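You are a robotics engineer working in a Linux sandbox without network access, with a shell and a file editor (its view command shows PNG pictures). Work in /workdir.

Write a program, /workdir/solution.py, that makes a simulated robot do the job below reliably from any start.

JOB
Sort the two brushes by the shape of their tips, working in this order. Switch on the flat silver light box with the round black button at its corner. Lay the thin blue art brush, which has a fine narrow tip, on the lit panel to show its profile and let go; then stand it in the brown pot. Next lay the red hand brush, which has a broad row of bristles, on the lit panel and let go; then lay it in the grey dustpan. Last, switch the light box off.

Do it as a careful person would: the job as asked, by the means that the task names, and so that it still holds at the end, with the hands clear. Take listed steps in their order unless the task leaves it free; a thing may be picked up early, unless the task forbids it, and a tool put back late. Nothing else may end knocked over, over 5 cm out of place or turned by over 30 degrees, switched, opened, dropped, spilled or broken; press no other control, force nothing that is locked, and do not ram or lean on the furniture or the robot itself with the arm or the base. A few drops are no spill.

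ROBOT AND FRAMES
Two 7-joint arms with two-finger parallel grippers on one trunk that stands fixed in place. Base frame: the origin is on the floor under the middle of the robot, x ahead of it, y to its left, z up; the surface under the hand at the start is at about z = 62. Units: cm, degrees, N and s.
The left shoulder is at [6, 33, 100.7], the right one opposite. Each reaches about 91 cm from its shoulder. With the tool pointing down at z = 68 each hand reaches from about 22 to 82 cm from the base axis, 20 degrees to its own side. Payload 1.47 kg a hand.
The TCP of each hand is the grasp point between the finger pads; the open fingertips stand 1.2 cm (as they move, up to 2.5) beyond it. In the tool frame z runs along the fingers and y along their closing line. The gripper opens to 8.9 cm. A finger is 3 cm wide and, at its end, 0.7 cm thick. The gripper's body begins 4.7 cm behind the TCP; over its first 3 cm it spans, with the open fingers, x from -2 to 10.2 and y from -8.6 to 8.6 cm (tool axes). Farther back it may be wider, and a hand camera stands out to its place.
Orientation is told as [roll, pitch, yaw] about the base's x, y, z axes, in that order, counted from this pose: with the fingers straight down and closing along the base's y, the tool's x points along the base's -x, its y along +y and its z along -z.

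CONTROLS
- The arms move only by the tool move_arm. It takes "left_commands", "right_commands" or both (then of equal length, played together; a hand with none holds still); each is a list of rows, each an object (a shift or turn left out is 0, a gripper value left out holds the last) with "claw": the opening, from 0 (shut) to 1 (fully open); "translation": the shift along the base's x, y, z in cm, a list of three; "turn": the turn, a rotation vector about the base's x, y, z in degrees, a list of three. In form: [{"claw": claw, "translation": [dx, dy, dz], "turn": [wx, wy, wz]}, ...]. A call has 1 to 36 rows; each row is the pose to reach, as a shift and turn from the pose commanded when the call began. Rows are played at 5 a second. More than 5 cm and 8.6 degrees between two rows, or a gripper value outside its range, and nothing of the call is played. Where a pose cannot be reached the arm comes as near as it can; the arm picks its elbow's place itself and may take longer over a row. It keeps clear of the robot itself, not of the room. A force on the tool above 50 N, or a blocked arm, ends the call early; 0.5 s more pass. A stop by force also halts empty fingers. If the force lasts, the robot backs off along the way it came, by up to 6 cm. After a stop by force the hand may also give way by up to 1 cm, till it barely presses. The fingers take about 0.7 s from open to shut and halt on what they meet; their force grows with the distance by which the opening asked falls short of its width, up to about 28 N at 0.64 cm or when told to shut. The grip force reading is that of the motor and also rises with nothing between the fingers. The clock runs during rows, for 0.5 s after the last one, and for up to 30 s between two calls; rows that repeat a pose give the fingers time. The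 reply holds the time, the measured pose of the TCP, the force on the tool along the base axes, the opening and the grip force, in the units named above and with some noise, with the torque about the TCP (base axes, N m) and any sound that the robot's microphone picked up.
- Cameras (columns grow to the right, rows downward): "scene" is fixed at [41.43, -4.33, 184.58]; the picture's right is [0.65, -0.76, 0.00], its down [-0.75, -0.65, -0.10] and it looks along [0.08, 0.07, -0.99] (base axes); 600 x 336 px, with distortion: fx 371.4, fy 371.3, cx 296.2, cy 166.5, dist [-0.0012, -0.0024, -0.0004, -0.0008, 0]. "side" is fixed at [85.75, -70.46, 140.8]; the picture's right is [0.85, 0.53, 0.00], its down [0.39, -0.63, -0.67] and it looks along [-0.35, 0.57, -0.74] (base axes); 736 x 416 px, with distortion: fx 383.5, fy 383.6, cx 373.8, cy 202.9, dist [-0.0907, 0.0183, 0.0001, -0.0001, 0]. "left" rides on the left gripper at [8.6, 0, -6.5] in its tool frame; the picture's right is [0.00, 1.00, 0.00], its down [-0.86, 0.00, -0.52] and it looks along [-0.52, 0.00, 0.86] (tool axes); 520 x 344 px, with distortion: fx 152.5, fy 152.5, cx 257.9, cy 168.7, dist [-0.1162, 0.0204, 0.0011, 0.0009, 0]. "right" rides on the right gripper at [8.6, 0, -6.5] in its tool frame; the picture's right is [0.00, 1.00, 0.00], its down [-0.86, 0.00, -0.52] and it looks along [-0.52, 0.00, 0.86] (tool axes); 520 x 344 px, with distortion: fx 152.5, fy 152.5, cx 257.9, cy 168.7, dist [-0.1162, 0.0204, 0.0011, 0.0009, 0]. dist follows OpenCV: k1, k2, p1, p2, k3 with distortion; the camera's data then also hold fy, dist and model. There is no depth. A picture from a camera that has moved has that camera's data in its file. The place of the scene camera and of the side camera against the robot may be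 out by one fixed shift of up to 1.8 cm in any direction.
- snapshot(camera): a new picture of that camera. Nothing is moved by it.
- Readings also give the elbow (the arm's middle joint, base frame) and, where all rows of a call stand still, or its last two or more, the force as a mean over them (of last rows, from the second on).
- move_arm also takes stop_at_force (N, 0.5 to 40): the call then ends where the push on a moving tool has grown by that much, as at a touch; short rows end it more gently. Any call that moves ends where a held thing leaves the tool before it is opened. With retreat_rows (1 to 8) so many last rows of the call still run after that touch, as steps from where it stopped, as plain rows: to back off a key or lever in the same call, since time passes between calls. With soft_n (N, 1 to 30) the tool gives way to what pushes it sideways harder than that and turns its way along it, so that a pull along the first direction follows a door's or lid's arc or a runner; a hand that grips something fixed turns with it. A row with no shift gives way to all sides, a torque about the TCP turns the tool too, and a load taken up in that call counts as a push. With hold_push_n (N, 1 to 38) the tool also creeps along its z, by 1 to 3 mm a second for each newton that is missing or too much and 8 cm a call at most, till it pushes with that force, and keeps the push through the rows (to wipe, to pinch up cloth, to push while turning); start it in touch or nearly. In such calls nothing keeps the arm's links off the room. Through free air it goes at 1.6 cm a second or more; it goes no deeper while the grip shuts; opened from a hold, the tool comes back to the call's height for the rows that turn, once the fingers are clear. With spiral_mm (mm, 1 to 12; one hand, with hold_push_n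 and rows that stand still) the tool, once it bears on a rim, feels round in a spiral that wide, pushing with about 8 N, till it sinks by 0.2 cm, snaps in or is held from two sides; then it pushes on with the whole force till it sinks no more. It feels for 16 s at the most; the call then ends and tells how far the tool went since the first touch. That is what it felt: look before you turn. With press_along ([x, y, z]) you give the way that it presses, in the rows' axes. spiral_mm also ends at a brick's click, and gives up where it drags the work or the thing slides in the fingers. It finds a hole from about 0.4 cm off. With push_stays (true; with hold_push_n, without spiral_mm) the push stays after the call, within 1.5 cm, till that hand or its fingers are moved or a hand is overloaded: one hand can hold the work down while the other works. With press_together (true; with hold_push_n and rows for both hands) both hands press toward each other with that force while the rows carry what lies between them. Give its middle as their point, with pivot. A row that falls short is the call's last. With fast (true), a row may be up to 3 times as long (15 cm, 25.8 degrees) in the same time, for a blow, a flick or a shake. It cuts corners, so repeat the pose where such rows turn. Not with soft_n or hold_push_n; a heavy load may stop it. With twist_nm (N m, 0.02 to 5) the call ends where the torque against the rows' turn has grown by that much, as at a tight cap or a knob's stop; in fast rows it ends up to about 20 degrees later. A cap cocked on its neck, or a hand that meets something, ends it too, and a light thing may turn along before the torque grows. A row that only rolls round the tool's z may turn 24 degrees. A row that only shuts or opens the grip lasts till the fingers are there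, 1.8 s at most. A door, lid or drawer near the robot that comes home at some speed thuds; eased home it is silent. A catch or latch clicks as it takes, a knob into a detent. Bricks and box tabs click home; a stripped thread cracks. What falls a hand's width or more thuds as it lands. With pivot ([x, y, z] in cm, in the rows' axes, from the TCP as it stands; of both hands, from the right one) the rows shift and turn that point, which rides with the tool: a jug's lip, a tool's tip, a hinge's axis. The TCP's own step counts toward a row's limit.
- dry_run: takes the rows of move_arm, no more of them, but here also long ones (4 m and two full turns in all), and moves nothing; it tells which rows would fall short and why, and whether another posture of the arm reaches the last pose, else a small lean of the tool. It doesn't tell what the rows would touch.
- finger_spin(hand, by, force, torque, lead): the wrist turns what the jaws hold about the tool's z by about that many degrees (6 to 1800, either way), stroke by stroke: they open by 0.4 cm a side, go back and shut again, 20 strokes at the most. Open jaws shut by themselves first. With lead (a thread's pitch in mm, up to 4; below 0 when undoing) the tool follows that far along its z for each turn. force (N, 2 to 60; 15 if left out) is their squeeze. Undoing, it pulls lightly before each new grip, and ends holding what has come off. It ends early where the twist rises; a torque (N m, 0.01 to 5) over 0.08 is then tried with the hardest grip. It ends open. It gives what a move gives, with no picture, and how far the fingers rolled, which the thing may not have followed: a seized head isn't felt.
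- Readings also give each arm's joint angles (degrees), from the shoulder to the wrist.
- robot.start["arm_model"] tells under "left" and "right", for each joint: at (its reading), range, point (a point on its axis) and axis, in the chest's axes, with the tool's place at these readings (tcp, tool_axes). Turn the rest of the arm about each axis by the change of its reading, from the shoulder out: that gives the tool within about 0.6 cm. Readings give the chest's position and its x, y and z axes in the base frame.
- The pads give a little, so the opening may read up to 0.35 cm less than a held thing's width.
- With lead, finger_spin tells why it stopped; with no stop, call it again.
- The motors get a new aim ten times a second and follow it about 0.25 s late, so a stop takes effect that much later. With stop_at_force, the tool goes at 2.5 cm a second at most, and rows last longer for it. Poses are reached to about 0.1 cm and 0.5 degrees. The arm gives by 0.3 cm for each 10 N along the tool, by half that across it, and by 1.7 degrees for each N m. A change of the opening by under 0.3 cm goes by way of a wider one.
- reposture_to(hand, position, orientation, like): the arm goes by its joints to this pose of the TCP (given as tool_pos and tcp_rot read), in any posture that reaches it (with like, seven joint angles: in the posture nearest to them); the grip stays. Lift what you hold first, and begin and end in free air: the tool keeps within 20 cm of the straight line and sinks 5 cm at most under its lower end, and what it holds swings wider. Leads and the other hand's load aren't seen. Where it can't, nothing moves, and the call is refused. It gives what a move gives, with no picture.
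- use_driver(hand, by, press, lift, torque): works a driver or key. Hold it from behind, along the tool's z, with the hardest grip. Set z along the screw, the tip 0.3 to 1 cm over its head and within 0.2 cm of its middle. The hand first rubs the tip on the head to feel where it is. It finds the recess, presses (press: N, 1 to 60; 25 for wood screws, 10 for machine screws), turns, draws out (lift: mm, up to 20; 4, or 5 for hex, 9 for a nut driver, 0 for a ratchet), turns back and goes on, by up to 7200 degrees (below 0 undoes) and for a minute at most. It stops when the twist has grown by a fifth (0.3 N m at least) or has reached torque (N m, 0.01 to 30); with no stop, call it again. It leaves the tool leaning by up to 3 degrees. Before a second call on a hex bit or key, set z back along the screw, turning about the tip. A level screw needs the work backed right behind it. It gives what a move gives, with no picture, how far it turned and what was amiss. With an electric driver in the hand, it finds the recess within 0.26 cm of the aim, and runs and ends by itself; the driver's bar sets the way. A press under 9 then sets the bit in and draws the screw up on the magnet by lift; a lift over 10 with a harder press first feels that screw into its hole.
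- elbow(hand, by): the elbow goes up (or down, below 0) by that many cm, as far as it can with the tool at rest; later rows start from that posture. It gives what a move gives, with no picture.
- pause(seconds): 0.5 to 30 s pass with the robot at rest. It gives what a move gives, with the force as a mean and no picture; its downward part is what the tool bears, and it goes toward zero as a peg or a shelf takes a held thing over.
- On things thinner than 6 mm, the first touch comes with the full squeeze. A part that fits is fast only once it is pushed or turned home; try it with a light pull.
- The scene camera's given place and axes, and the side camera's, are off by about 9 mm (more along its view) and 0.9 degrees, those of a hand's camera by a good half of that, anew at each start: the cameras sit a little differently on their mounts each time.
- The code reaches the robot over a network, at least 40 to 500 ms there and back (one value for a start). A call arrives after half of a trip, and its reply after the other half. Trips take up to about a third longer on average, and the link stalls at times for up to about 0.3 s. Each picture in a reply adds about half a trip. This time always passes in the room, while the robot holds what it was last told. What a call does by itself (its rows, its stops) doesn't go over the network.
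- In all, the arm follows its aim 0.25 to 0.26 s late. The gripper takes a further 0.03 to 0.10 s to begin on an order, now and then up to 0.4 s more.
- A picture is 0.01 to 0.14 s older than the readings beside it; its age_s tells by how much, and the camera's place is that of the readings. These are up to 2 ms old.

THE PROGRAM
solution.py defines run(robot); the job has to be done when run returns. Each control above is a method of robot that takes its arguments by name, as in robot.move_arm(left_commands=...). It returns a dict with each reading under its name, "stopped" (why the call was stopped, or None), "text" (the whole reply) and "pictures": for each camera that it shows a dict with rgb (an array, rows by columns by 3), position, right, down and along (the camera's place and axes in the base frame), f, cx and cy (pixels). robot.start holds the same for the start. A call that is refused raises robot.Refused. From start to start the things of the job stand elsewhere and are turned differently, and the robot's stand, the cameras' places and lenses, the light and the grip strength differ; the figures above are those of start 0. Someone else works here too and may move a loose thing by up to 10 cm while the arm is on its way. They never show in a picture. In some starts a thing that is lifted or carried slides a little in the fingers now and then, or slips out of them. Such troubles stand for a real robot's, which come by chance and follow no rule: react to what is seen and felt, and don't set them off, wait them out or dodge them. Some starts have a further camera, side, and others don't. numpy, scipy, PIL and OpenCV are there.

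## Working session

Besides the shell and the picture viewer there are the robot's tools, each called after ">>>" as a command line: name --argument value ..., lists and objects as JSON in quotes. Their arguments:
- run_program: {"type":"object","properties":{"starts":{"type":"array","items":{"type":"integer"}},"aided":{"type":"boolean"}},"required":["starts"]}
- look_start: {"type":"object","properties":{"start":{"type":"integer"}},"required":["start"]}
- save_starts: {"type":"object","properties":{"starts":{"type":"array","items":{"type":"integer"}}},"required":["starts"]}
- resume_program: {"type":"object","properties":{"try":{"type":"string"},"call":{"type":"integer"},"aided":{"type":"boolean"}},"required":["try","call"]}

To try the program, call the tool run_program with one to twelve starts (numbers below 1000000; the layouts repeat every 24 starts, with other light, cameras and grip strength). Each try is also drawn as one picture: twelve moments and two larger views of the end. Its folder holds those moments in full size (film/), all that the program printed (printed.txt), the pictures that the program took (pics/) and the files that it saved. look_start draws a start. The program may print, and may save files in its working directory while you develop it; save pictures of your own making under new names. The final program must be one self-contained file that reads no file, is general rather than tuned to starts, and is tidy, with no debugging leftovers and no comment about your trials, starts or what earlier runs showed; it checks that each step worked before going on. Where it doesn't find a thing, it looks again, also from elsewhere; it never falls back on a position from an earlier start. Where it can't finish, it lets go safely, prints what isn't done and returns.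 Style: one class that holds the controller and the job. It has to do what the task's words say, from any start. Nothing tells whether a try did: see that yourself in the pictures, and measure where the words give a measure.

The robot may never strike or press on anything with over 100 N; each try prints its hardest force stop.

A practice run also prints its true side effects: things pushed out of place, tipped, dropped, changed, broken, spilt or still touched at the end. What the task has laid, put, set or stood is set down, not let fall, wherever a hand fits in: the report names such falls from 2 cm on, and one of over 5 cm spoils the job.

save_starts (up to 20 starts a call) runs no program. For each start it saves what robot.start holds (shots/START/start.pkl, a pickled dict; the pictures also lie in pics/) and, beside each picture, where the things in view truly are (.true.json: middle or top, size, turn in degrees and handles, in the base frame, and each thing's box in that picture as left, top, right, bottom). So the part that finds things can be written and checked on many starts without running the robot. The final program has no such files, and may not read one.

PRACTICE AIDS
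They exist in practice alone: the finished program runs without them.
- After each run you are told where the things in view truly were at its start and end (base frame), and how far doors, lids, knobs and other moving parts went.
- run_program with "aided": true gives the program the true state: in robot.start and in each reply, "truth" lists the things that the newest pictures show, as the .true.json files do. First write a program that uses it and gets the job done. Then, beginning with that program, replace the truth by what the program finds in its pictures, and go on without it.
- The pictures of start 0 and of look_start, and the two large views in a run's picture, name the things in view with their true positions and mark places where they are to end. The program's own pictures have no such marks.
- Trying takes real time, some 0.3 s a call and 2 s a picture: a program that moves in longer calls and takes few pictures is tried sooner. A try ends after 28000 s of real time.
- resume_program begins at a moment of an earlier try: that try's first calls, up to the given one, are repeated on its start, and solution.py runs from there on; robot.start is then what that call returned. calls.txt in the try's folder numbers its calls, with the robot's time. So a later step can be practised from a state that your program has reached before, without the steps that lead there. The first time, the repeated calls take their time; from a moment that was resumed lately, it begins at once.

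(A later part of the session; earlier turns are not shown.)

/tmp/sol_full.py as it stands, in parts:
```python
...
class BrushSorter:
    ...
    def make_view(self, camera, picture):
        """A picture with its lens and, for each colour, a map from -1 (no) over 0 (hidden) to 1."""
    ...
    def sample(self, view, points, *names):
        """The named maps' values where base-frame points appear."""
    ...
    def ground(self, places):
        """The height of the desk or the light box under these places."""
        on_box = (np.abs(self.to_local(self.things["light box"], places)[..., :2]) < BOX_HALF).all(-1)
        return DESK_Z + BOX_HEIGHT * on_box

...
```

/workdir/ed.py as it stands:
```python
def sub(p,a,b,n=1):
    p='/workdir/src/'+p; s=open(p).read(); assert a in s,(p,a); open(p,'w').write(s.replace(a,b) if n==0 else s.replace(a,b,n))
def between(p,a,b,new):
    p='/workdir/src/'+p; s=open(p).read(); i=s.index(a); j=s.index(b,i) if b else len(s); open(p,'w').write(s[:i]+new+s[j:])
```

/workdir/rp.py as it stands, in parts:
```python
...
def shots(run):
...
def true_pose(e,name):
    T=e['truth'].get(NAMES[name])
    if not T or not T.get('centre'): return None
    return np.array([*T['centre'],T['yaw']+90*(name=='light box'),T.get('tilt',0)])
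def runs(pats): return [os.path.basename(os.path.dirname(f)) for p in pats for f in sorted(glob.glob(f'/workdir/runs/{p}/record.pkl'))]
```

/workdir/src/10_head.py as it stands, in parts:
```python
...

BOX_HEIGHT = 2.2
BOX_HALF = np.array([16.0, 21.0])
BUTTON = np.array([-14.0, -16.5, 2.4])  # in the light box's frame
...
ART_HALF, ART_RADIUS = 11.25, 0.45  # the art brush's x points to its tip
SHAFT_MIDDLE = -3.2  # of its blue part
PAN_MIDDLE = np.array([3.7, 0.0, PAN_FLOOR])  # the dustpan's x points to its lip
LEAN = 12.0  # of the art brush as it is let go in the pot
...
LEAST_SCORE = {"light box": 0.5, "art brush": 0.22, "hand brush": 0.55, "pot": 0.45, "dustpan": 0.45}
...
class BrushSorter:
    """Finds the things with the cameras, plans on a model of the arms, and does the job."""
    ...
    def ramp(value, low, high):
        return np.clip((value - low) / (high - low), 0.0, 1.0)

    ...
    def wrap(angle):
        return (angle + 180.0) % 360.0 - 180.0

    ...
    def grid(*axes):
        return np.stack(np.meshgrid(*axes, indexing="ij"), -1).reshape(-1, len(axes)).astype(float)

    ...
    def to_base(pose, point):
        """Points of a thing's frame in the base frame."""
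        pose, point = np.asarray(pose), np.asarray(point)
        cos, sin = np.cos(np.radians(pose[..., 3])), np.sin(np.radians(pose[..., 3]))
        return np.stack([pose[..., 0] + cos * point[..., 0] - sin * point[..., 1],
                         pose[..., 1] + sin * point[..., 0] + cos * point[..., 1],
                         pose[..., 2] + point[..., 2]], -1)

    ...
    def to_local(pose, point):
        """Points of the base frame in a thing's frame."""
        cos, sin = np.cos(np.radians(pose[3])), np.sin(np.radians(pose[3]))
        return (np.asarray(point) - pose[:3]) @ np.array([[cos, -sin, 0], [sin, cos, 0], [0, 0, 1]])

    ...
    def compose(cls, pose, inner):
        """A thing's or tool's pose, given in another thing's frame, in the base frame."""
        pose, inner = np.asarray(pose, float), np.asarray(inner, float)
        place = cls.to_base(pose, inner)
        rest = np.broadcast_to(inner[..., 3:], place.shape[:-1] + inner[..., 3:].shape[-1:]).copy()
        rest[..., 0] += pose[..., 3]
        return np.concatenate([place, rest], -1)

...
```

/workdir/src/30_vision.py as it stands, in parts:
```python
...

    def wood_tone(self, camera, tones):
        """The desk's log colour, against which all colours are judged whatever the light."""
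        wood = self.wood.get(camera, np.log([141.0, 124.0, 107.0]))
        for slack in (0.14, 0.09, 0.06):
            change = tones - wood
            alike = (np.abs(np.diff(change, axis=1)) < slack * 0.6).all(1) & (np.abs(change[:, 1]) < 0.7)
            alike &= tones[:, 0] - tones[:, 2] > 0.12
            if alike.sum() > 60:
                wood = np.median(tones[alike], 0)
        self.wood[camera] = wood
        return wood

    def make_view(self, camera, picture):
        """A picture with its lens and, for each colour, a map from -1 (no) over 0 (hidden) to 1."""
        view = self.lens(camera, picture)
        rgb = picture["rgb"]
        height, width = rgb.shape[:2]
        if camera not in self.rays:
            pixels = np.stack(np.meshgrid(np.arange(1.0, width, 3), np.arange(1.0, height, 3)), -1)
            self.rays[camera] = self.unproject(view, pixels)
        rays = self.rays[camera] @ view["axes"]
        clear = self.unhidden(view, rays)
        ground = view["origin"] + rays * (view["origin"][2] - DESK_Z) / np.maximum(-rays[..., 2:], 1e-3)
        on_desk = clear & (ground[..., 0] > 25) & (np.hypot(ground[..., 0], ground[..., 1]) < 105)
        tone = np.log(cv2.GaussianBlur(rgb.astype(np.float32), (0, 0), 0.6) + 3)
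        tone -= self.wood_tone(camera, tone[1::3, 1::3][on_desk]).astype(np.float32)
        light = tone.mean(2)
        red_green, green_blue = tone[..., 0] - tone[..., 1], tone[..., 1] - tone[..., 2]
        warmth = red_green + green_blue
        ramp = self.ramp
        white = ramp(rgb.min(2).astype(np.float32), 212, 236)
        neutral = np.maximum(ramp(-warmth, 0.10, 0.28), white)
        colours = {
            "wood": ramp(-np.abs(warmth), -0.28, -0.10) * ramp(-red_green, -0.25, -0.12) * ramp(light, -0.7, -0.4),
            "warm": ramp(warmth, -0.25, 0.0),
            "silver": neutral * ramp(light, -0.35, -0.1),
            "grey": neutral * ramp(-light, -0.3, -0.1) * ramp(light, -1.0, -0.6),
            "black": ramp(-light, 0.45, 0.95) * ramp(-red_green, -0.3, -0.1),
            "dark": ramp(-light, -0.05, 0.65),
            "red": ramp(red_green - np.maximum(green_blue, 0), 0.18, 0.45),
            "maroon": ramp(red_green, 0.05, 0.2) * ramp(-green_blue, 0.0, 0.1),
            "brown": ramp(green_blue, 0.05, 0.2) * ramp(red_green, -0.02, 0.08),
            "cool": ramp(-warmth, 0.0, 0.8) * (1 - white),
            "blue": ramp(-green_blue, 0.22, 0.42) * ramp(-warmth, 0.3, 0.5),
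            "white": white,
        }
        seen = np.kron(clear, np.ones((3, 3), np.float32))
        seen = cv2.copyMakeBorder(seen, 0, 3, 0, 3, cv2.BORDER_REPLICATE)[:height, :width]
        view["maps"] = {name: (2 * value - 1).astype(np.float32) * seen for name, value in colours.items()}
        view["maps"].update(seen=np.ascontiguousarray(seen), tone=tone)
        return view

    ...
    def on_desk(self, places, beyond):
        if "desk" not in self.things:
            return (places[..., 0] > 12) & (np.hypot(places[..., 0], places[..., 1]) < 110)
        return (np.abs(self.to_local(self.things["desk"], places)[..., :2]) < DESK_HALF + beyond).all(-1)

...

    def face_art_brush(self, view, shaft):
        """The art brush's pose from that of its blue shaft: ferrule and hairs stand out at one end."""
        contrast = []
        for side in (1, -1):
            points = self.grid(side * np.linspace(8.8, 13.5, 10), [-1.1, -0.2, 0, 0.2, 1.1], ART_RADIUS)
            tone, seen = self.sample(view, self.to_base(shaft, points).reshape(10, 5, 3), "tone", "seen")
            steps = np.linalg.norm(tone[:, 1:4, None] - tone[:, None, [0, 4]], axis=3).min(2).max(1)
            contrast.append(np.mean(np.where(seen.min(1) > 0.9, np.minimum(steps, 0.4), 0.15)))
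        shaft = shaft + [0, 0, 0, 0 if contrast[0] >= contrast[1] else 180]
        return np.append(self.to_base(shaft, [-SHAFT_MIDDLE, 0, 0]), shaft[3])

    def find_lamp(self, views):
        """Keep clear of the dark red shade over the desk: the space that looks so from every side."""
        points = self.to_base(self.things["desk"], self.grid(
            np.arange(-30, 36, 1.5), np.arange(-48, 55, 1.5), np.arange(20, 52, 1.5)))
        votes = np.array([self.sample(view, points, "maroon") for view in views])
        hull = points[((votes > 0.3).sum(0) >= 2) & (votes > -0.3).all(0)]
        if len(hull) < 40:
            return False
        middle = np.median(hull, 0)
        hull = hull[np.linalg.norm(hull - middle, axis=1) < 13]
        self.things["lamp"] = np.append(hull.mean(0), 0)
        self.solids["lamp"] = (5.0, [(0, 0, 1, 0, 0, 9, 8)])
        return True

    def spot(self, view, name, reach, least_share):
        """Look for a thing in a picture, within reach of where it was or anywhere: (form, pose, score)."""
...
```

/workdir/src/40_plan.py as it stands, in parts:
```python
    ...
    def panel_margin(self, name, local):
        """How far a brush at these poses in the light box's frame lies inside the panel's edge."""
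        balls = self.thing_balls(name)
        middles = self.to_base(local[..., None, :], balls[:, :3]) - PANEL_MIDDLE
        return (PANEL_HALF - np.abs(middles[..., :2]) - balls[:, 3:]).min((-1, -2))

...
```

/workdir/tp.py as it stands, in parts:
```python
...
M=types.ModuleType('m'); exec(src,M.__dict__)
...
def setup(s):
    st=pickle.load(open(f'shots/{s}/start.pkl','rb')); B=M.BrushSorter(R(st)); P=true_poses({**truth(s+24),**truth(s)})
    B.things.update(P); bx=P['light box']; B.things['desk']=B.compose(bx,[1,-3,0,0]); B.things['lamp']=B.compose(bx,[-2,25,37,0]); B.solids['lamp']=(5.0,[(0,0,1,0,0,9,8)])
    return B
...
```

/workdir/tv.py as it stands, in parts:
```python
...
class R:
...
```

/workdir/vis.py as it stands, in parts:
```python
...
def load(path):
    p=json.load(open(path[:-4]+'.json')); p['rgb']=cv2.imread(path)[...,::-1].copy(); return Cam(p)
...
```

View /workdir/v/a.jpg

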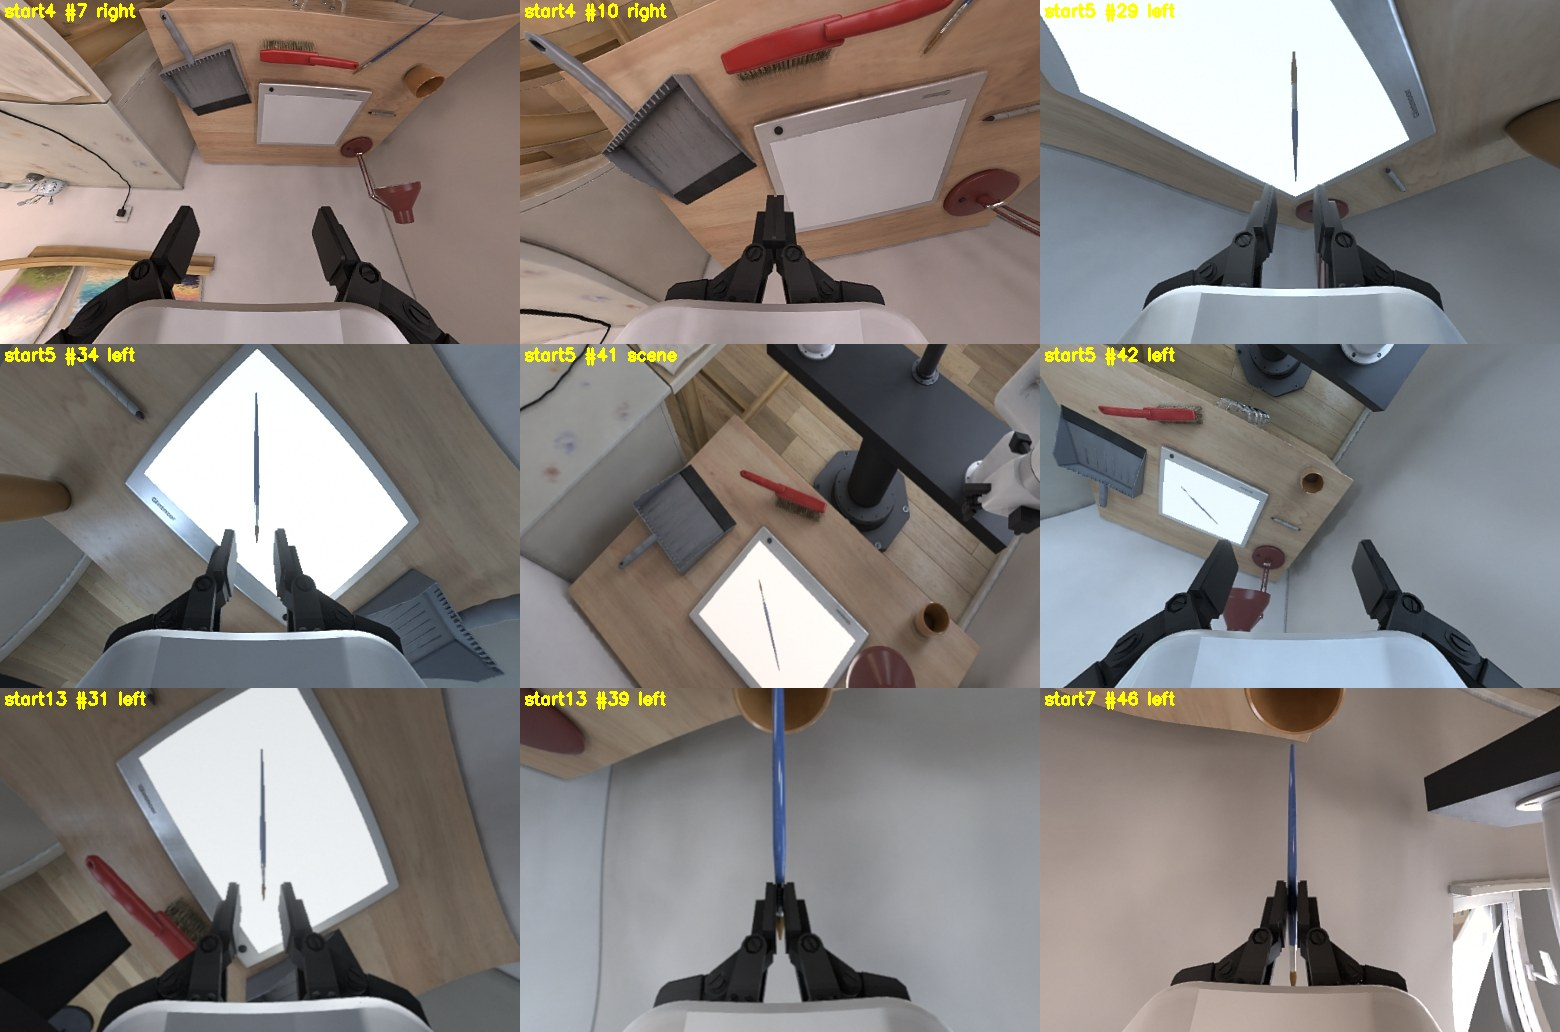

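```bash
cd /workdir; cat > t6.py <<'E'
from tp import *
import cv2
rows={'scene':[],'left':[],'right':[]}
for s in range(64):
    B=setup(s%24); st=pickle.load(open(f'shots/{s}/start.pkl','rb')); B2=M.BrushSorter(R(st)); B2.things=B.things
    for cam in rows:
        p=st['pictures'][cam]; v=B2.make_view(cam,p); tone=np.log(cv2.GaussianBlur(p['rgb'].astype(np.float32),(0,0),0.6)+3)
        v['maps']['t']=tone
        pts=B.to_base(B.things['desk'],B.grid(np.arange(-30,31,2),np.arange(-44,45,2),0)); pts=pts[B.ground(pts)<63]
        t,seen=B2.sample(v,pts,'t','seen'); t=t[seen>0.9]; wood=np.median(t,0)
        flat=tone[::3,::3].reshape(-1,3); br=flat[(flat[:,1]>np.percentile(flat[:,1],40))]
        w=br[:,0]-br[:,2]; neu=np.median(br[w<np.percentile(w,40)],0)
        f=lambda x:[x[0]-x[1],x[1]-x[2]]
        rows[cam].append([*f(wood),*f(wood-neu),*f(wood-B2.wood[cam]),wood[1],len(t)])
np.set_printoptions(precision=2)
for cam,r in rows.items():
    r=np.array(r); print(cam); print(np.percentile(r,[0,5,50,95,100],axis=0)); print(np.flatnonzero(np.abs(r[:,4:6]).max(1)>0.04))
E
python3 t6.py
```

```text
scene
[[   0.05    0.06    0.15    0.11   -0.01   -0.08    4.54  630.  ]
 [   0.1     0.08    0.16    0.11   -0.01   -0.05    4.6   664.2 ]
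 [   0.14    0.11    0.17    0.15    0.01   -0.03    4.7   893.  ]
 [   0.18    0.16    0.19    0.18    0.01   -0.01    4.84 1072.9 ]
 [   0.22    0.17    0.2     0.19    0.02   -0.      4.9  1075.  ]]
[ 6 12 19 25 28 34 37 38 40 41 45 46 49]
left
[[   0.06    0.06    0.15    0.11   -0.01   -0.06    4.56  500.  ]
 [   0.08    0.08    0.16    0.14   -0.     -0.05    4.58  835.35]
 [   0.13    0.11    0.18    0.16    0.01   -0.03    4.72  959.  ]
 [   0.17    0.15    0.19    0.18    0.02   -0.01    4.82 1007.1 ]
 [   0.22    0.16    0.2     0.19    0.03    0.      4.87 1041.  ]]
[ 8  9 16 19 32 40 53 56]
right
[[   0.      0.04    0.15    0.1    -0.03   -0.16    4.54  917.  ]
 [   0.07    0.06    0.16    0.12   -0.02   -0.06    4.56  928.45]
 [   0.13    0.11    0.17    0.15    0.     -0.03    4.72  984.  ]
 [   0.19    0.15    0.18    0.17    0.01   -0.02    4.91 1020.  ]
 [   0.26    0.18    0.19    0.18    0.11    0.09    4.95 1024.  ]]
[ 4  6  8  9 12 13 14 16 19 20 21 25 28 31 37 38 40 41 45 52 53 56 60 62]
```

```bash
cd /workdir; python3 - <<'E'
from ed import *
between('30_vision.py','    def wood_tone','    def make_view','''    def wood_tone(self, camera, tones, on_desk):
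        """The desk's log colour, against which all colours are judged whatever the light."""
        if camera not in self.wood:
            bright = tones[tones[..., 1] > np.percentile(tones[..., 1], 40)]
            warmth = bright[:, 0] - bright[:, 2]
            grey = np.median(bright[warmth < np.percentile(warmth, 40)], 0)
            self.wood[camera] = grey - grey[1] + WOOD_TONE
        for slack in (0.06, 0.04):
            change = tones - self.wood[camera]
            alike = on_desk & (np.abs(np.diff(change)) < slack).all(-1) & (np.abs(change[..., 1]) < 0.7)
            if alike.sum() > 200:
                self.wood[camera] = np.median(tones[alike], 0)
        return self.wood[camera]

''')
sub('30_vision.py','''        on_desk = clear & (ground[..., 0] > 25) & (np.hypot(ground[..., 0], ground[..., 1]) < 105)
''','')
sub('30_vision.py','tone[1::3, 1::3][on_desk])','tone[1::3, 1::3], clear & self.on_desk(ground, 0))')
sub('10_head.py','\nBOX_HEIGHT =','WOOD_TONE = np.array([4.89, 4.72, 4.565])  # log colour of the desk under neutral light\n\nBOX_HEIGHT =')
E
python3 - <<'E'
s=open('/workdir/t6.py').read().replace("B2.things=B.things","").replace("print(np.percentile(r,[0,5,50,95,100],axis=0));","print(np.percentile(r[:,4:6],[0,5,50,95,100],axis=0).T);")
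open('/workdir/t6.py','w').write(s)
E
python3 t6.py
```

```text
scene
[[-0.01 -0.    0.01  0.02  0.02]
 [-0.08 -0.06 -0.03 -0.01 -0.01]]
[ 6 12 19 25 28 34 37 38 40 41 45 46 49]
left
[[-0.01 -0.    0.01  0.02  0.03]
 [-0.06 -0.05 -0.03 -0.01  0.  ]]
[ 8  9 16 19 32 40 53 56]
right
[[-0.02 -0.02  0.    0.01  0.03]
 [-0.08 -0.06 -0.03 -0.02 -0.01]]
[ 6  9 12 13 16 19 20 21 25 28 31 36 37 38 40 41 45 52 53 54 56 60 62]
```

```bash
cd /workdir; cat > t7.py <<'E'
from rp import *
import matplotlib
E
python3 -c "import matplotlib" 2>&1 | tail -1; cat > t7.py <<'E'
from rp import *
ims=[]
S=np.arange(-15,15,0.1); Tt=np.linspace(-1.3,1.3,27)
for run in runs(['010*','013*']):
    for e in shots(run):
        T=true_pose(e,'art brush')
        if T is None or e['state']['held'] or T[2]>65.5 or e['why'][0] not in ('close_look','search') : continue
        if e['why'][1] not in ('pick','lay') and e['why'][0]!='search': continue
        if len(ims)>=66 or (e['why'][0]=='search' and e['call']>43): continue
        B,v,p=e['make'](); pose=np.array([T[0],T[1],T[2]-0.5,T[3]])
        t,seen=B.sample(v,B.to_base(pose,B.grid(S,Tt,0.45)).reshape(len(S),len(Tt),3),'tone','seen')
        im=np.clip(np.exp(t+B.wood[e['camera']]),0,255).astype(np.uint8)*(0.4+0.6*seen[...,None])
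        c=(t-(t[:,:3].mean(1)+t[:,-3:].mean(1))[:,None]/2).sum(1)*0.1
        g=np.full((40,len(S),3),255,np.uint8); g[28]=200
        for k,(val,col) in enumerate(((c[:,2]-c[:,0],(0,0,255)),(-c.mean(1)*0.5,(0,0,0)))):
            for i,x in enumerate(val): g[int(np.clip(28-x*30,0,39)),i]=col
        for s in (-11.25,4.9,8,11.25): g[:,int((s+15)*10)]//=2
        ims.append(np.vstack([im.transpose(1,0,2).astype(np.uint8),g])[...,::-1])
while len(ims)%6: ims.append(ims[0]*0)
cv2.imwrite('v/a.png',np.vstack([np.hstack(ims[i:i+6]) for i in range(0,len(ims),6)])); print(len(ims))
E
python3 t7.py
```

```text
ModuleNotFoundError: No module named 'matplotlib'
66
```

View /workdir/v/a.png

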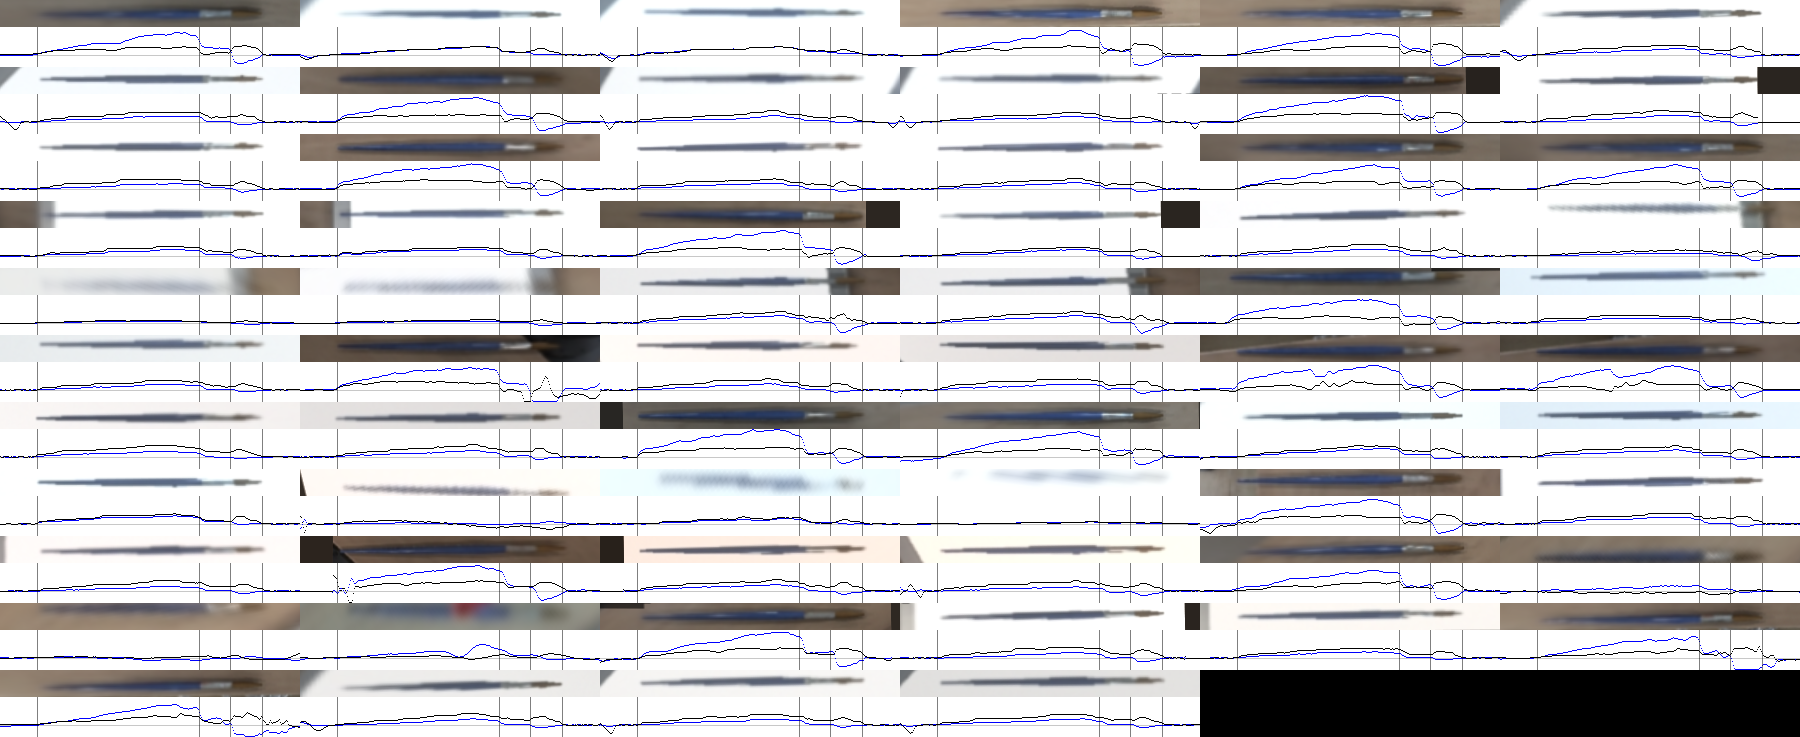

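```bash
cd /workdir; cat > t8.py <<'E'
from rp import *
on=[];off=[]
for run in runs(['010*','013*']):
    lit=False; calls=[int(l.split()[0][1:]) for l in open(f'runs/{run}/printed.txt') if 'click' in l]
    bx=None; marg=[]
    for e in shots(run):
        B,v,p=e['make'](); bx=B.things['light box']; lit=sum(c<e['call'] for c in calls)%2
        v['maps']['rgb']=p['rgb'].astype(np.float32)
        pts=B.to_base(bx,M.PANEL_MIDDLE+B.grid(np.linspace(-10,10,9),np.linspace(-16,16,13),0)); c,seen=B.sample(v,pts,'rgb','seen')
        if (seen>0.9).mean()>0.4:
            c=np.median(c[seen>0.9],0); (on if lit else off).append([c.min(),c.mean(),c.max(),np.log(c+3).mean()-B.wood[e['camera']].mean()])
        if e['why']==['close_look','lay'] and not e['state']['held']:
            for n in ('art brush','hand brush'):
                T=true_pose(e,n); TB=e['truth'].get('light box top')
                if T is not None and TB and T[2]>64.4 and (n=='art brush' and T[2]<65 or n=='hand brush' and T[2]>67.5):
                    box=np.array([*TB['top'][:2],62,TB['yaw']+90]) if 'top' in TB else None
                    if box is None: box=np.array([*TB['centre'][:2],62,TB['yaw']+90])
                    box=B.compose(box,[-0.9,0,0,0]); loc=np.append(B.to_local(box,T[:3]),T[3]-box[3]); marg.append(round(float(B.panel_margin(n,loc)),1))
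    print(run[4:],marg,end='; ')
np.set_printoptions(precision=2); print()
print(np.percentile(on,[0,2,10,50],axis=0)); print(np.percentile(off,[50,90,98,100],axis=0))
E
python3 t8.py
```

```text
start0 [2.5, 3.2]; start1 [2.0, 3.2]; start2 [2.6, 3.1]; start3 [2.9, 3.1]; start10 [1.9]; start11 [-1.2]; start12 [3.9]; start13 [5.4]; start14 [3.6]; start15 [5.3, 3.6]; start4 []; start5 [4.4]; start6 [2.5]; start7 [2.0]; start8 [2.5]; start9 [2.5]; 
[[204.42 217.31 223.97   0.52]
 [219.8  222.64 225.91   0.59]
 [229.72 236.87 239.45   0.66]
 [249.85 252.83 254.83   0.95]]
[[155.92 166.42 178.     0.33]
 [168.83 181.77 197.53   0.37]
 [173.74 186.8  206.59   0.56]
 [199.47 205.99 212.39   0.73]]
```

```bash
cd /workdir; cat > t8.py <<'E'
from rp import *
on=[];off=[]
def stat(B,v,p,bx):
    v['maps']['rgb']=p['rgb'].astype(np.float32)
    g=B.grid; sp=np.linspace
    fr=lambda x,y: np.vstack([g([-x,x],sp(-y,y,14),2.2),g(sp(-x,x,11),[-y,y],2.2)])
    pts=B.to_base(bx,M.PANEL_MIDDLE+g(sp(-10,10,9),sp(-16,16,13),0)); c,t,seen=B.sample(v,pts,'rgb','tone','seen')
    f,fs=B.sample(v,B.to_base(bx,fr(15,20)),'tone','seen')
    if (seen>0.9).mean()<0.4 or (fs>0.9).mean()<0.3: return None
    t=t[seen>0.9].mean(1); f=f[fs>0.9].mean(1)
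    return [np.median(c[seen>0.9].mean(1)),np.median(t),np.median(t)-np.median(f),np.median(t)-np.percentile(f,25),np.percentile(t,70)-np.percentile(t,30)]
for run in runs(['010*','013*']):
    calls=[int(l.split()[0][1:]) for l in open(f'runs/{run}/printed.txt') if 'click' in l]
    for e in shots(run):
        if e['why'][0]!='switch' and e['why'][1]!='switch' and e['camera']!='scene': continue
        B,v,p=e['make'](); lit=sum(c<e['call'] for c in calls)%2
        s=stat(B,v,p,B.things['light box'])
        if s: (on if lit else off).append(s+[e['camera']=='scene'])
np.set_printoptions(precision=2)
on=np.array(on);off=np.array(off)
for k in (0,1):
    print(np.percentile(on[on[:,-1]==k],[0,10,50,100],axis=0)); print(np.percentile(off[off[:,-1]==k],[0,50,90,100],axis=0))
import tp
for cam in ('scene','left','right'):
  r=[]
  for s in range(64):
    B=tp.setup(s%24); st=pickle.load(open(f'shots/{s}/start.pkl','rb')); B2=M.BrushSorter(R(st)); B2.things=B.things; p=st['pictures'][cam]
    x=stat(B2,B2.make_view(cam,p),p,B.things['light box'])
    if x: r.append(x)
  print(cam,len(r)); print(np.percentile(r,[0,50,90,100],axis=0))
E
python3 t8.py
```

```text
[[225.6    0.52   0.34   0.45   0.     0.  ]
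 [240.66   0.59   0.4    0.49   0.     0.  ]
 [252.94   0.7    0.54   0.63   0.     0.  ]
 [254.83   1.06   0.84   0.89   0.01   0.  ]]
[[146.96   0.09   0.14   0.18   0.02   0.  ]
 [170.46   0.32   0.3    0.39   0.05   0.  ]
 [183.69   0.38   0.37   0.44   0.07   0.  ]
 [206.01   0.73   0.38   0.48   0.08   0.  ]]
[[240.67   0.75   0.49   0.57   0.     1.  ]
 [245.35   0.78   0.53   0.63   0.     1.  ]
 [250.06   0.81   0.65   0.89   0.01   1.  ]
 [254.84   0.81   0.66   0.89   0.01   1.  ]]
[[156.41   0.25   0.12   0.17   0.02   1.  ]
 [171.     0.34   0.16   0.22   0.03   1.  ]
 [183.33   0.36   0.29   0.44   0.04   1.  ]
 [184.2    0.38   0.41   0.59   0.05   1.  ]]
scene 64
[[142.8   0.3   0.1   0.1   0. ]
 [165.3   0.4   0.2   0.3   0. ]
 [184.2   0.4   0.4   0.6   0.1]
 [201.1   0.4   0.6   0.7   0.1]]
left 64
[[147.    0.3   0.1   0.2   0. ]
 [169.4   0.4   0.2   0.3   0.1]
 [187.4   0.4   0.4   0.5   0.1]
 [192.5   0.4   0.4   0.6   0.1]]
right 64
[[141.5   0.3   0.1   0.1   0. ]
 [167.8   0.3   0.3   0.4   0.1]
 [189.4   0.4   0.4   0.5   0.1]
 [212.9   0.4   0.4   0.5   0.1]]
```

```bash
cd /workdir; python3 - <<'E'
from ed import *
sub('30_vision.py','''        white = ramp(rgb.min(2).astype(np.float32), 212, 236)
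''','''        level = rgb.astype(np.float32).mean(2)
        around = cv2.morphologyEx(level, cv2.MORPH_CLOSE, np.ones((13, 13)))
        white = ramp(level, 200, 220)
        streak = ramp(around - level, 8, 50) * ramp(around, 205, 220)  # a thin shadow on the lit panel
''')
sub('30_vision.py','''"cool": ramp(-warmth, 0.0, 0.8) * (1 - white),''','''"cool": np.maximum(ramp(-warmth, 0.0, 0.8) * (1 - white), streak),''')
sub('30_vision.py','''"blue": ramp(-green_blue, 0.22, 0.42) * ramp(-warmth, 0.3, 0.5),''','''"blue": np.maximum(ramp(-green_blue, 0.22, 0.42) * ramp(-warmth, 0.3, 0.5), streak),''')
sub('30_vision.py','tone=tone)','tone=tone, level=level)')
between('30_vision.py','    def face_art_brush','    def find_lamp','''    def face_art_brush(self, view, shaft):
        """The art brush's pose on the line of its shaft, from how blue and how dark that line is."""
        along = np.arange(-20, 20, 0.2)
        strip = self.to_base(shaft, self.grid(along, np.linspace(-1.4, 1.4, 15), ART_RADIUS))
        tone, seen = self.sample(view, strip.reshape(-1, 15, 3), "tone", "seen")
        left, right = tone[:, :2].mean(1), tone[:, -2:].mean(1)
        plain = (seen.min(1) > 0.9) & (np.abs(left - right).max(1) < 0.35)
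        contrast = tone.mean(1) - (left + right) / 2
        measured = np.stack([contrast[:, 2] - contrast[:, 0], -contrast.mean(1)]) * plain
        middles, sides = self.grid(np.arange(-9, 9, 0.1), [1, -1]).T
        places = sides[:, None] * (along - middles[:, None])
        expected = np.stack([np.interp(places, ART_PROFILE[0], row) for row in ART_PROFILE[1:]], 1) * plain
        sizes = np.linalg.norm(expected, axis=2) * np.linalg.norm(measured, axis=1)
        fits = ((expected * measured).sum(2) / np.maximum(sizes, 1e-6)) @ [0.6, 0.4]
        best = fits.argmax()
        self._fit = fits[best], fits[best] - fits[sides != sides[best]].max()
        if fits[best] < 0.0:
            return None
        return self.compose(shaft, [middles[best], 0, 0, 90 - 90 * sides[best]])

''')
sub('10_head.py','''SHAFT_MIDDLE = -3.2  # of its blue part
''','''ART_PROFILE = np.array([  # along it, over shaft, ferrule and hairs: how blue it looks, and how dark
    [-11.6, -10.8, -5.0, 2.0, 4.6, 5.3, 7.7, 8.5, 10.0, 11.5],
    [0.0, 0.15, 0.55, 0.85, 0.7, 0.2, 0.15, -0.25, -0.25, 0.0],
    [0.0, 0.2, 0.5, 0.7, 0.6, 0.3, 0.25, 0.6, 0.5, 0.0]])
''')
E
cat > ev.py <<'E'
from rp import *
name=sys.argv[1]; rng=np.random.default_rng(0); rows=[]
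for run in runs(sys.argv[2:]):
    for e in shots(run):
        T=true_pose(e,name)
        if T is None or e['state']['held']==name or T[4]>15: continue
        B,v,p=e['make'](); B.things[name]=np.array([T[0]+rng.uniform(-5,5),T[1]+rng.uniform(-5,5),62,T[3]])
        B._fit=(0,0); M.LEAST_SCORE[name]=-1
        hit=B.spot(v,name,13,0.05)
        if not hit: continue
        d=B.to_local(np.array([*T[:3],T[3]]),hit[1][:3]); ang=B.wrap(hit[1][3]-T[3])*(name!='pot')
        rows.append((run,e['call'],e['camera'],'/'.join(e['why']),np.linalg.norm(T[:3]-v['origin']),hit[2],hit[3],d[0],d[1],ang,T[2],*B._fit,hit[0]))
pickle.dump(rows,open(f'/tmp/ev_{name}.pkl','wb'))
E
cat > es.py <<'E'
import pickle,sys,numpy as np
rows=pickle.load(open(f'/tmp/ev_{sys.argv[1]}.pkl','rb'))
def show(r): print(r[0][4:],r[1],r[2][:1],r[3][:16],'d%.0f sc%.2f sh%.2f rel%.2f'%(r[4],r[5],r[6],r[5]/r[6]),'err %.1f %.1f %.0f z%.1f fit %.2f %.2f'%r[7:13])
for lo,hi in ((0,25),(25,45),(45,80),(80,200)):
    rs=[r for r in rows if lo<=r[4]<hi and r[6]>=0.4]
    if not rs: continue
    ok=lambda r: np.hypot(r[7],r[8])<1.2+r[4]*0.03 and abs(r[9])<12
    g=np.array([[r[5]/r[6],r[6],abs(r[7]),abs(r[8]),abs(r[9]),r[11],r[12]] for r in rs if ok(r)]); b=[r for r in rs if not ok(r)]
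    print(f'== {lo}-{hi}: good {len(g)} bad {len(b)}  rel share dx dy ang fit lead')
    if len(g): print(np.percentile(g,[0,10,50,90,100],axis=0).round(2))
    for r in sorted(b,key=lambda r:-r[5]/r[6])[:int(sys.argv[2])]: show(r)
E
time python3 ev.py 'art brush' '010*' '013*'; python3 es.py 'art brush' 6
```

```text
== 0-25: good 55 bad 0  rel share dx dy ang fit lead
[[0.62 1.   0.   0.   0.04 0.72 0.05]
 [0.72 1.   0.08 0.02 0.19 0.94 0.07]
 [0.98 1.   0.23 0.16 0.82 0.98 0.09]
 [0.99 1.   0.37 0.41 1.92 0.99 0.12]
 [1.   1.   0.52 0.52 2.77 1.   0.2 ]]
== 25-45: good 9 bad 0  rel share dx dy ang fit lead
[[0.64 1.   0.01 0.   0.02 0.97 0.05]
 [0.66 1.   0.03 0.05 0.06 0.97 0.05]
 [0.7  1.   0.19 0.13 0.59 0.98 0.07]
 [0.87 1.   0.51 0.42 1.03 0.99 0.1 ]
 [0.98 1.   0.59 0.44 1.07 0.99 0.11]]
== 45-80: good 37 bad 4  rel share dx dy ang fit lead
[[0.09 0.63 0.   0.02 0.01 0.92 0.04]
 [0.34 0.98 0.08 0.03 0.14 0.95 0.05]
 [0.6  1.   0.32 0.21 0.66 0.98 0.07]
 [0.89 1.   0.81 0.68 1.11 0.99 0.1 ]
 [0.95 1.   1.13 0.92 1.62 1.   0.13]]
start1 5 l survey/persist d46 sc0.94 sh1.00 rel0.94 err -3.5 -0.2 179 z62.5 fit 0.48 0.15
start5 6 r survey/persist d64 sc0.51 sh0.54 rel0.94 err 6.3 -0.5 179 z62.5 fit 0.00 0.00
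start10 5 l survey/persist d53 sc0.47 sh0.52 rel0.90 err 6.4 -0.1 -180 z62.5 fit 0.00 0.00
start2 13 r switch/persist d45 sc0.37 sh0.43 rel0.87 err -17.6 0.3 -2 z62.5 fit 0.00 0.00
== 80-200: good 18 bad 0  rel share dx dy ang fit lead
[[0.2  0.89 0.1  0.07 0.1  0.92 0.04]
 [0.29 1.   0.1  0.16 0.21 0.95 0.06]
 [0.49 1.   1.13 0.85 0.51 0.98 0.08]
 [0.63 1.   1.85 1.68 1.23 0.99 0.11]
 [0.95 1.   2.06 3.84 2.28 0.99 0.16]]
real	0m28.666s
user	0m28.278s
sys	0m1.759s
```

```bash
cd /workdir; (python3 ev.py 'hand brush' '010*' '013*' & python3 ev.py 'pot' '010*' '013*'; wait); python3 ev.py dustpan '010*' '013*'; sed -i 's/\[0,10,50,90,100\]/[0,10,90,100]/; s/,r\[11\],r\[12\]\] for/] for/' es.py; for n in 'hand brush' pot dustpan; do echo "#### $n"; python3 es.py "$n" 4 | sed 's/fit 0.00 0.00//' | tr -s ' ' | tr -d '\n' | sed 's/==/\n==/g; s/start/\n  /g'; echo; done
```

```text
#### hand brush

== 0-25: good 21 bad 5 rel share dx dy ang fit lead[[0.69 0.46 0.04 0.02 0.02] [0.73 0.86 0.08 0.04 0.06] [1. 1. 1.63 0.27 1. ] [1. 1. 1.78 0.57 2.48]]
  15 48 r close_look/pick d23 sc0.90 sh0.91 rel0.99 err -1.9 0.2 -0 z65.9 
  9 19 l close_look/pick d24 sc0.74 sh0.85 rel0.87 err -2.8 -0.6 -3 z65.9 
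  3 14 l close_look/pick d20 sc0.48 sh0.58 rel0.83 err -3.5 -0.2 -2 z65.9 
  15 60 r close_look/pick d22 sc0.68 sh1.00 rel0.68 err 1.9 0.3 -1 z68.1 
== 25-45: good 68 bad 22 rel share dx dy ang fit lead[[0.72 0.51 0.01 0.02 0.05] [0.8 0.73 0.06 0.24 0.21] [1. 1. 1.49 1.16 4.8 ] [1. 1. 2.01 1.78 8.24]]
  5 16 l close_look/pick d41 sc0.68 sh0.69 rel0.98 err 2.7 -0.2 -2 z65.9 
  2 26 l close_look/lay d36 sc0.63 sh0.68 rel0.93 err -1.5 1.8 1 z65.9 
  9 32 l close_look/pick d34 sc0.59 sh0.64 rel0.92 err -1.6 1.7 2 z65.9 
  9 34 l close_look/pick d34 sc0.58 sh0.64 rel0.92 err -1.4 1.8 1 z65.9 
== 45-80: good 41 bad 1 rel share dx dy ang fit lead[[0.73 0.52 0. 0. 0.02] [0.92 1. 0.03 0.05 0.47] [1. 1. 0.66 0.91 1.72] [1. 1. 1.06 1.35 6.02]]
  14 16 r close_look/pick d46 sc0.73 sh0.77 rel0.95 err 3.6 0.4 2 z65.9 
== 80-200: good 22 bad 0 rel share dx dy ang fit lead[[0.92 0.68 0.14 0.09 0. ] [0.99 1. 0.53 0.15 0.12] [1. 1. 1.53 1.57 1.77] [1. 1. 2.45 3.84 2.73]]
#### pot

== 0-25: good 15 bad 0 rel share dx dy ang fit lead[[0.67 0.44 0.01 0.02 0. ] [0.69 0.45 0.08 0.07 0. ] [0.81 0.98 0.55 0.89 0. ] [0.92 1. 0.76 0.96 0. ]]
== 25-45: good 9 bad 1 rel share dx dy ang fit lead[[0.64 0.42 0.02 0.17 0. ] [0.64 0.57 0.1 0.18 0. ] [0.74 1. 1.13 0.52 0. ] [0.74 1. 2.08 0.54 0. ]]
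  5 29 l close_look/lay d44 sc0.24 sh0.43 rel0.55 err 4.7 3.1 0 z66.2 
== 45-80: good 64 bad 5 rel share dx dy ang fit lead[[0.2 0.4 0.02 0.01 0. ] [0.51 0.71 0.15 0.05 0. ] [0.72 1. 1.5 1.27 0. ] [0.77 1. 2.39 2.36 0. ]]
  7 29 l close_look/lay d57 sc0.34 sh0.63 rel0.54 err 5.8 2.6 0 z66.2 
  1 59 l close_look/lay d57 sc0.34 sh0.65 rel0.53 err 3.7 -0.2 0 z66.2 
  4 18 r close_look/switc d54 sc0.26 sh0.70 rel0.37 err 16.0 8.8 0 z66.2 
  4 14 r close_look/switc d54 sc0.16 sh0.54 rel0.29 err 12.4 8.6 0 z66.2 
== 80-200: good 27 bad 0 rel share dx dy ang fit lead[[0.22 0.6 0.1 0.03 0. ] [0.56 0.98 0.28 0.05 0. ] [0.7 1. 1.99 1.59 0. ] [0.73 1. 2.89 2.24 0. ]]
#### dustpan

== 0-25: good 9 bad 0 rel share dx dy ang fit lead[[0.68 0.43 0.02 0.05 0.02] [0.7 0.53 0.05 0.1 0.13] [0.98 1. 0.56 0.48 1.16] [0.99 1. 0.82 0.54 1.66]]
== 25-45: good 48 bad 3 rel share dx dy ang fit lead[[0.07 0.58 0.03 0.02 0.01] [0.31 0.68 0.11 0.04 0.33] [1. 1. 0.81 0.91 2.32] [1. 1. 1.65 1.54 3.85]]
  2 46 r close_look/pick d44 sc0.24 sh0.40 rel0.59 err -4.9 1.8 5 z65.2 
  1 79 r close_look/switc d30 sc0.30 sh0.68 rel0.44 err -0.5 2.2 -3 z65.2 
  8 9 r close_look/switc d38 sc0.17 sh1.00 rel0.17 err 6.4 5.7 173 z65.2 
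== 45-80: good 52 bad 12 rel share dx dy ang fit lead[[0.2 0.42 0. 0. 0. ] [0.51 0.74 0.07 0.09 0.06] [0.95 1. 1.1 1.44 1.69] [1. 1. 1.58 2.79 8.68]]
  2 26 l close_look/lay d52 sc0.44 sh0.53 rel0.83 err -0.3 3.2 -3 z65.2 
  15 18 r close_look/pick d74 sc0.34 sh0.49 rel0.69 err -0.2 -16.6 56 z65.2 
  0 16 l close_look/pick d72 sc0.26 sh0.41 rel0.64 err 0.1 10.6 -101 z65.2 
  5 32 l close_look/pick d51 sc0.41 sh0.65 rel0.63 err -4.8 -2.1 8 z65.2 
== 80-200: good 34 bad 2 rel share dx dy ang fit lead[[0.53 0.71 0.11 0.06 0.06] [0.85 1. 0.22 0.19 0.13] [1. 1. 2.05 1.8 1.63] [1. 1. 4.6 2.58 2.43]]
  1 16 l close_look/pick d80 sc0.28 sh0.46 rel0.61 err 4.4 3.8 -97 z65.2 
  1 18 l close_look/pick d82 sc0.30 sh0.49 rel0.60 err 4.2 5.7 -95 z65.2 
```

```bash
cd /workdir; cat > t7.py <<'E'
from rp import *
ims=[]
def rect(B,v,e,pose,plane):
    X=np.arange(-18,18,0.07); Y=np.arange(5,-5,-0.07)
    pts=B.grid(X,Y,plane) if plane else B.grid(X,0,Y+4.5)
    t=B.sample(v,B.to_base(pose,pts).reshape(len(X),len(Y),3),'tone')
    im=np.ascontiguousarray(np.clip(np.exp(t+B.wood[e['camera']]),0,255).astype(np.uint8).transpose(1,0,2)[...,::-1])
    for x in range(-16,17,2): im[::6,int((x+18)/0.07)]=(255,255,0) if x%10 else (0,255,255)
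    for y in range(-4,5,1): im[int((5-y+(0 if plane else -0.5))/0.07),::6]=(0,255,0) if y else (0,255,255)
    cv2.putText(im,f"{e['run'][4:]} {e['call']} {B.to_local(pose,v['origin'])}",(2,12),0,0.45,(255,255,255),1); return im
for run in runs(['010*','013*']):
    for e in shots(run):
        T=true_pose(e,'hand brush')
        if T is None or e['state']['held']=='hand brush': continue
        pose=np.array([T[0],T[1],T[2]-3.9,T[3]]); 
        if e['why']==['close_look','pick'] and len(ims)<9:
            B,v,p=e['make'](); o=B.to_local(pose,v['origin'])
            if abs(o[1])<2 and abs(o[0])<20: ims.append(rect(B,v,e,pose,6.4))
for run,c in (('013_start9',19),('010_start3',14),('010_start2',26),('013_start9',32),('013_start4',10),('010_start1',34)):
    for e in shots(run):
        if e['call']==c: T=true_pose(e,'hand brush'); B,v,p=e['make'](); ims.append(rect(B,v,e,np.array([T[0],T[1],T[2]-3.9,T[3]]),0))
cv2.imwrite('v/a.jpg',np.vstack([np.hstack(ims[i:i+3]) for i in range(0,len(ims)-2,3)]),[1,90]); print(len(ims))
E
python3 t7.py
```

```text
15
```

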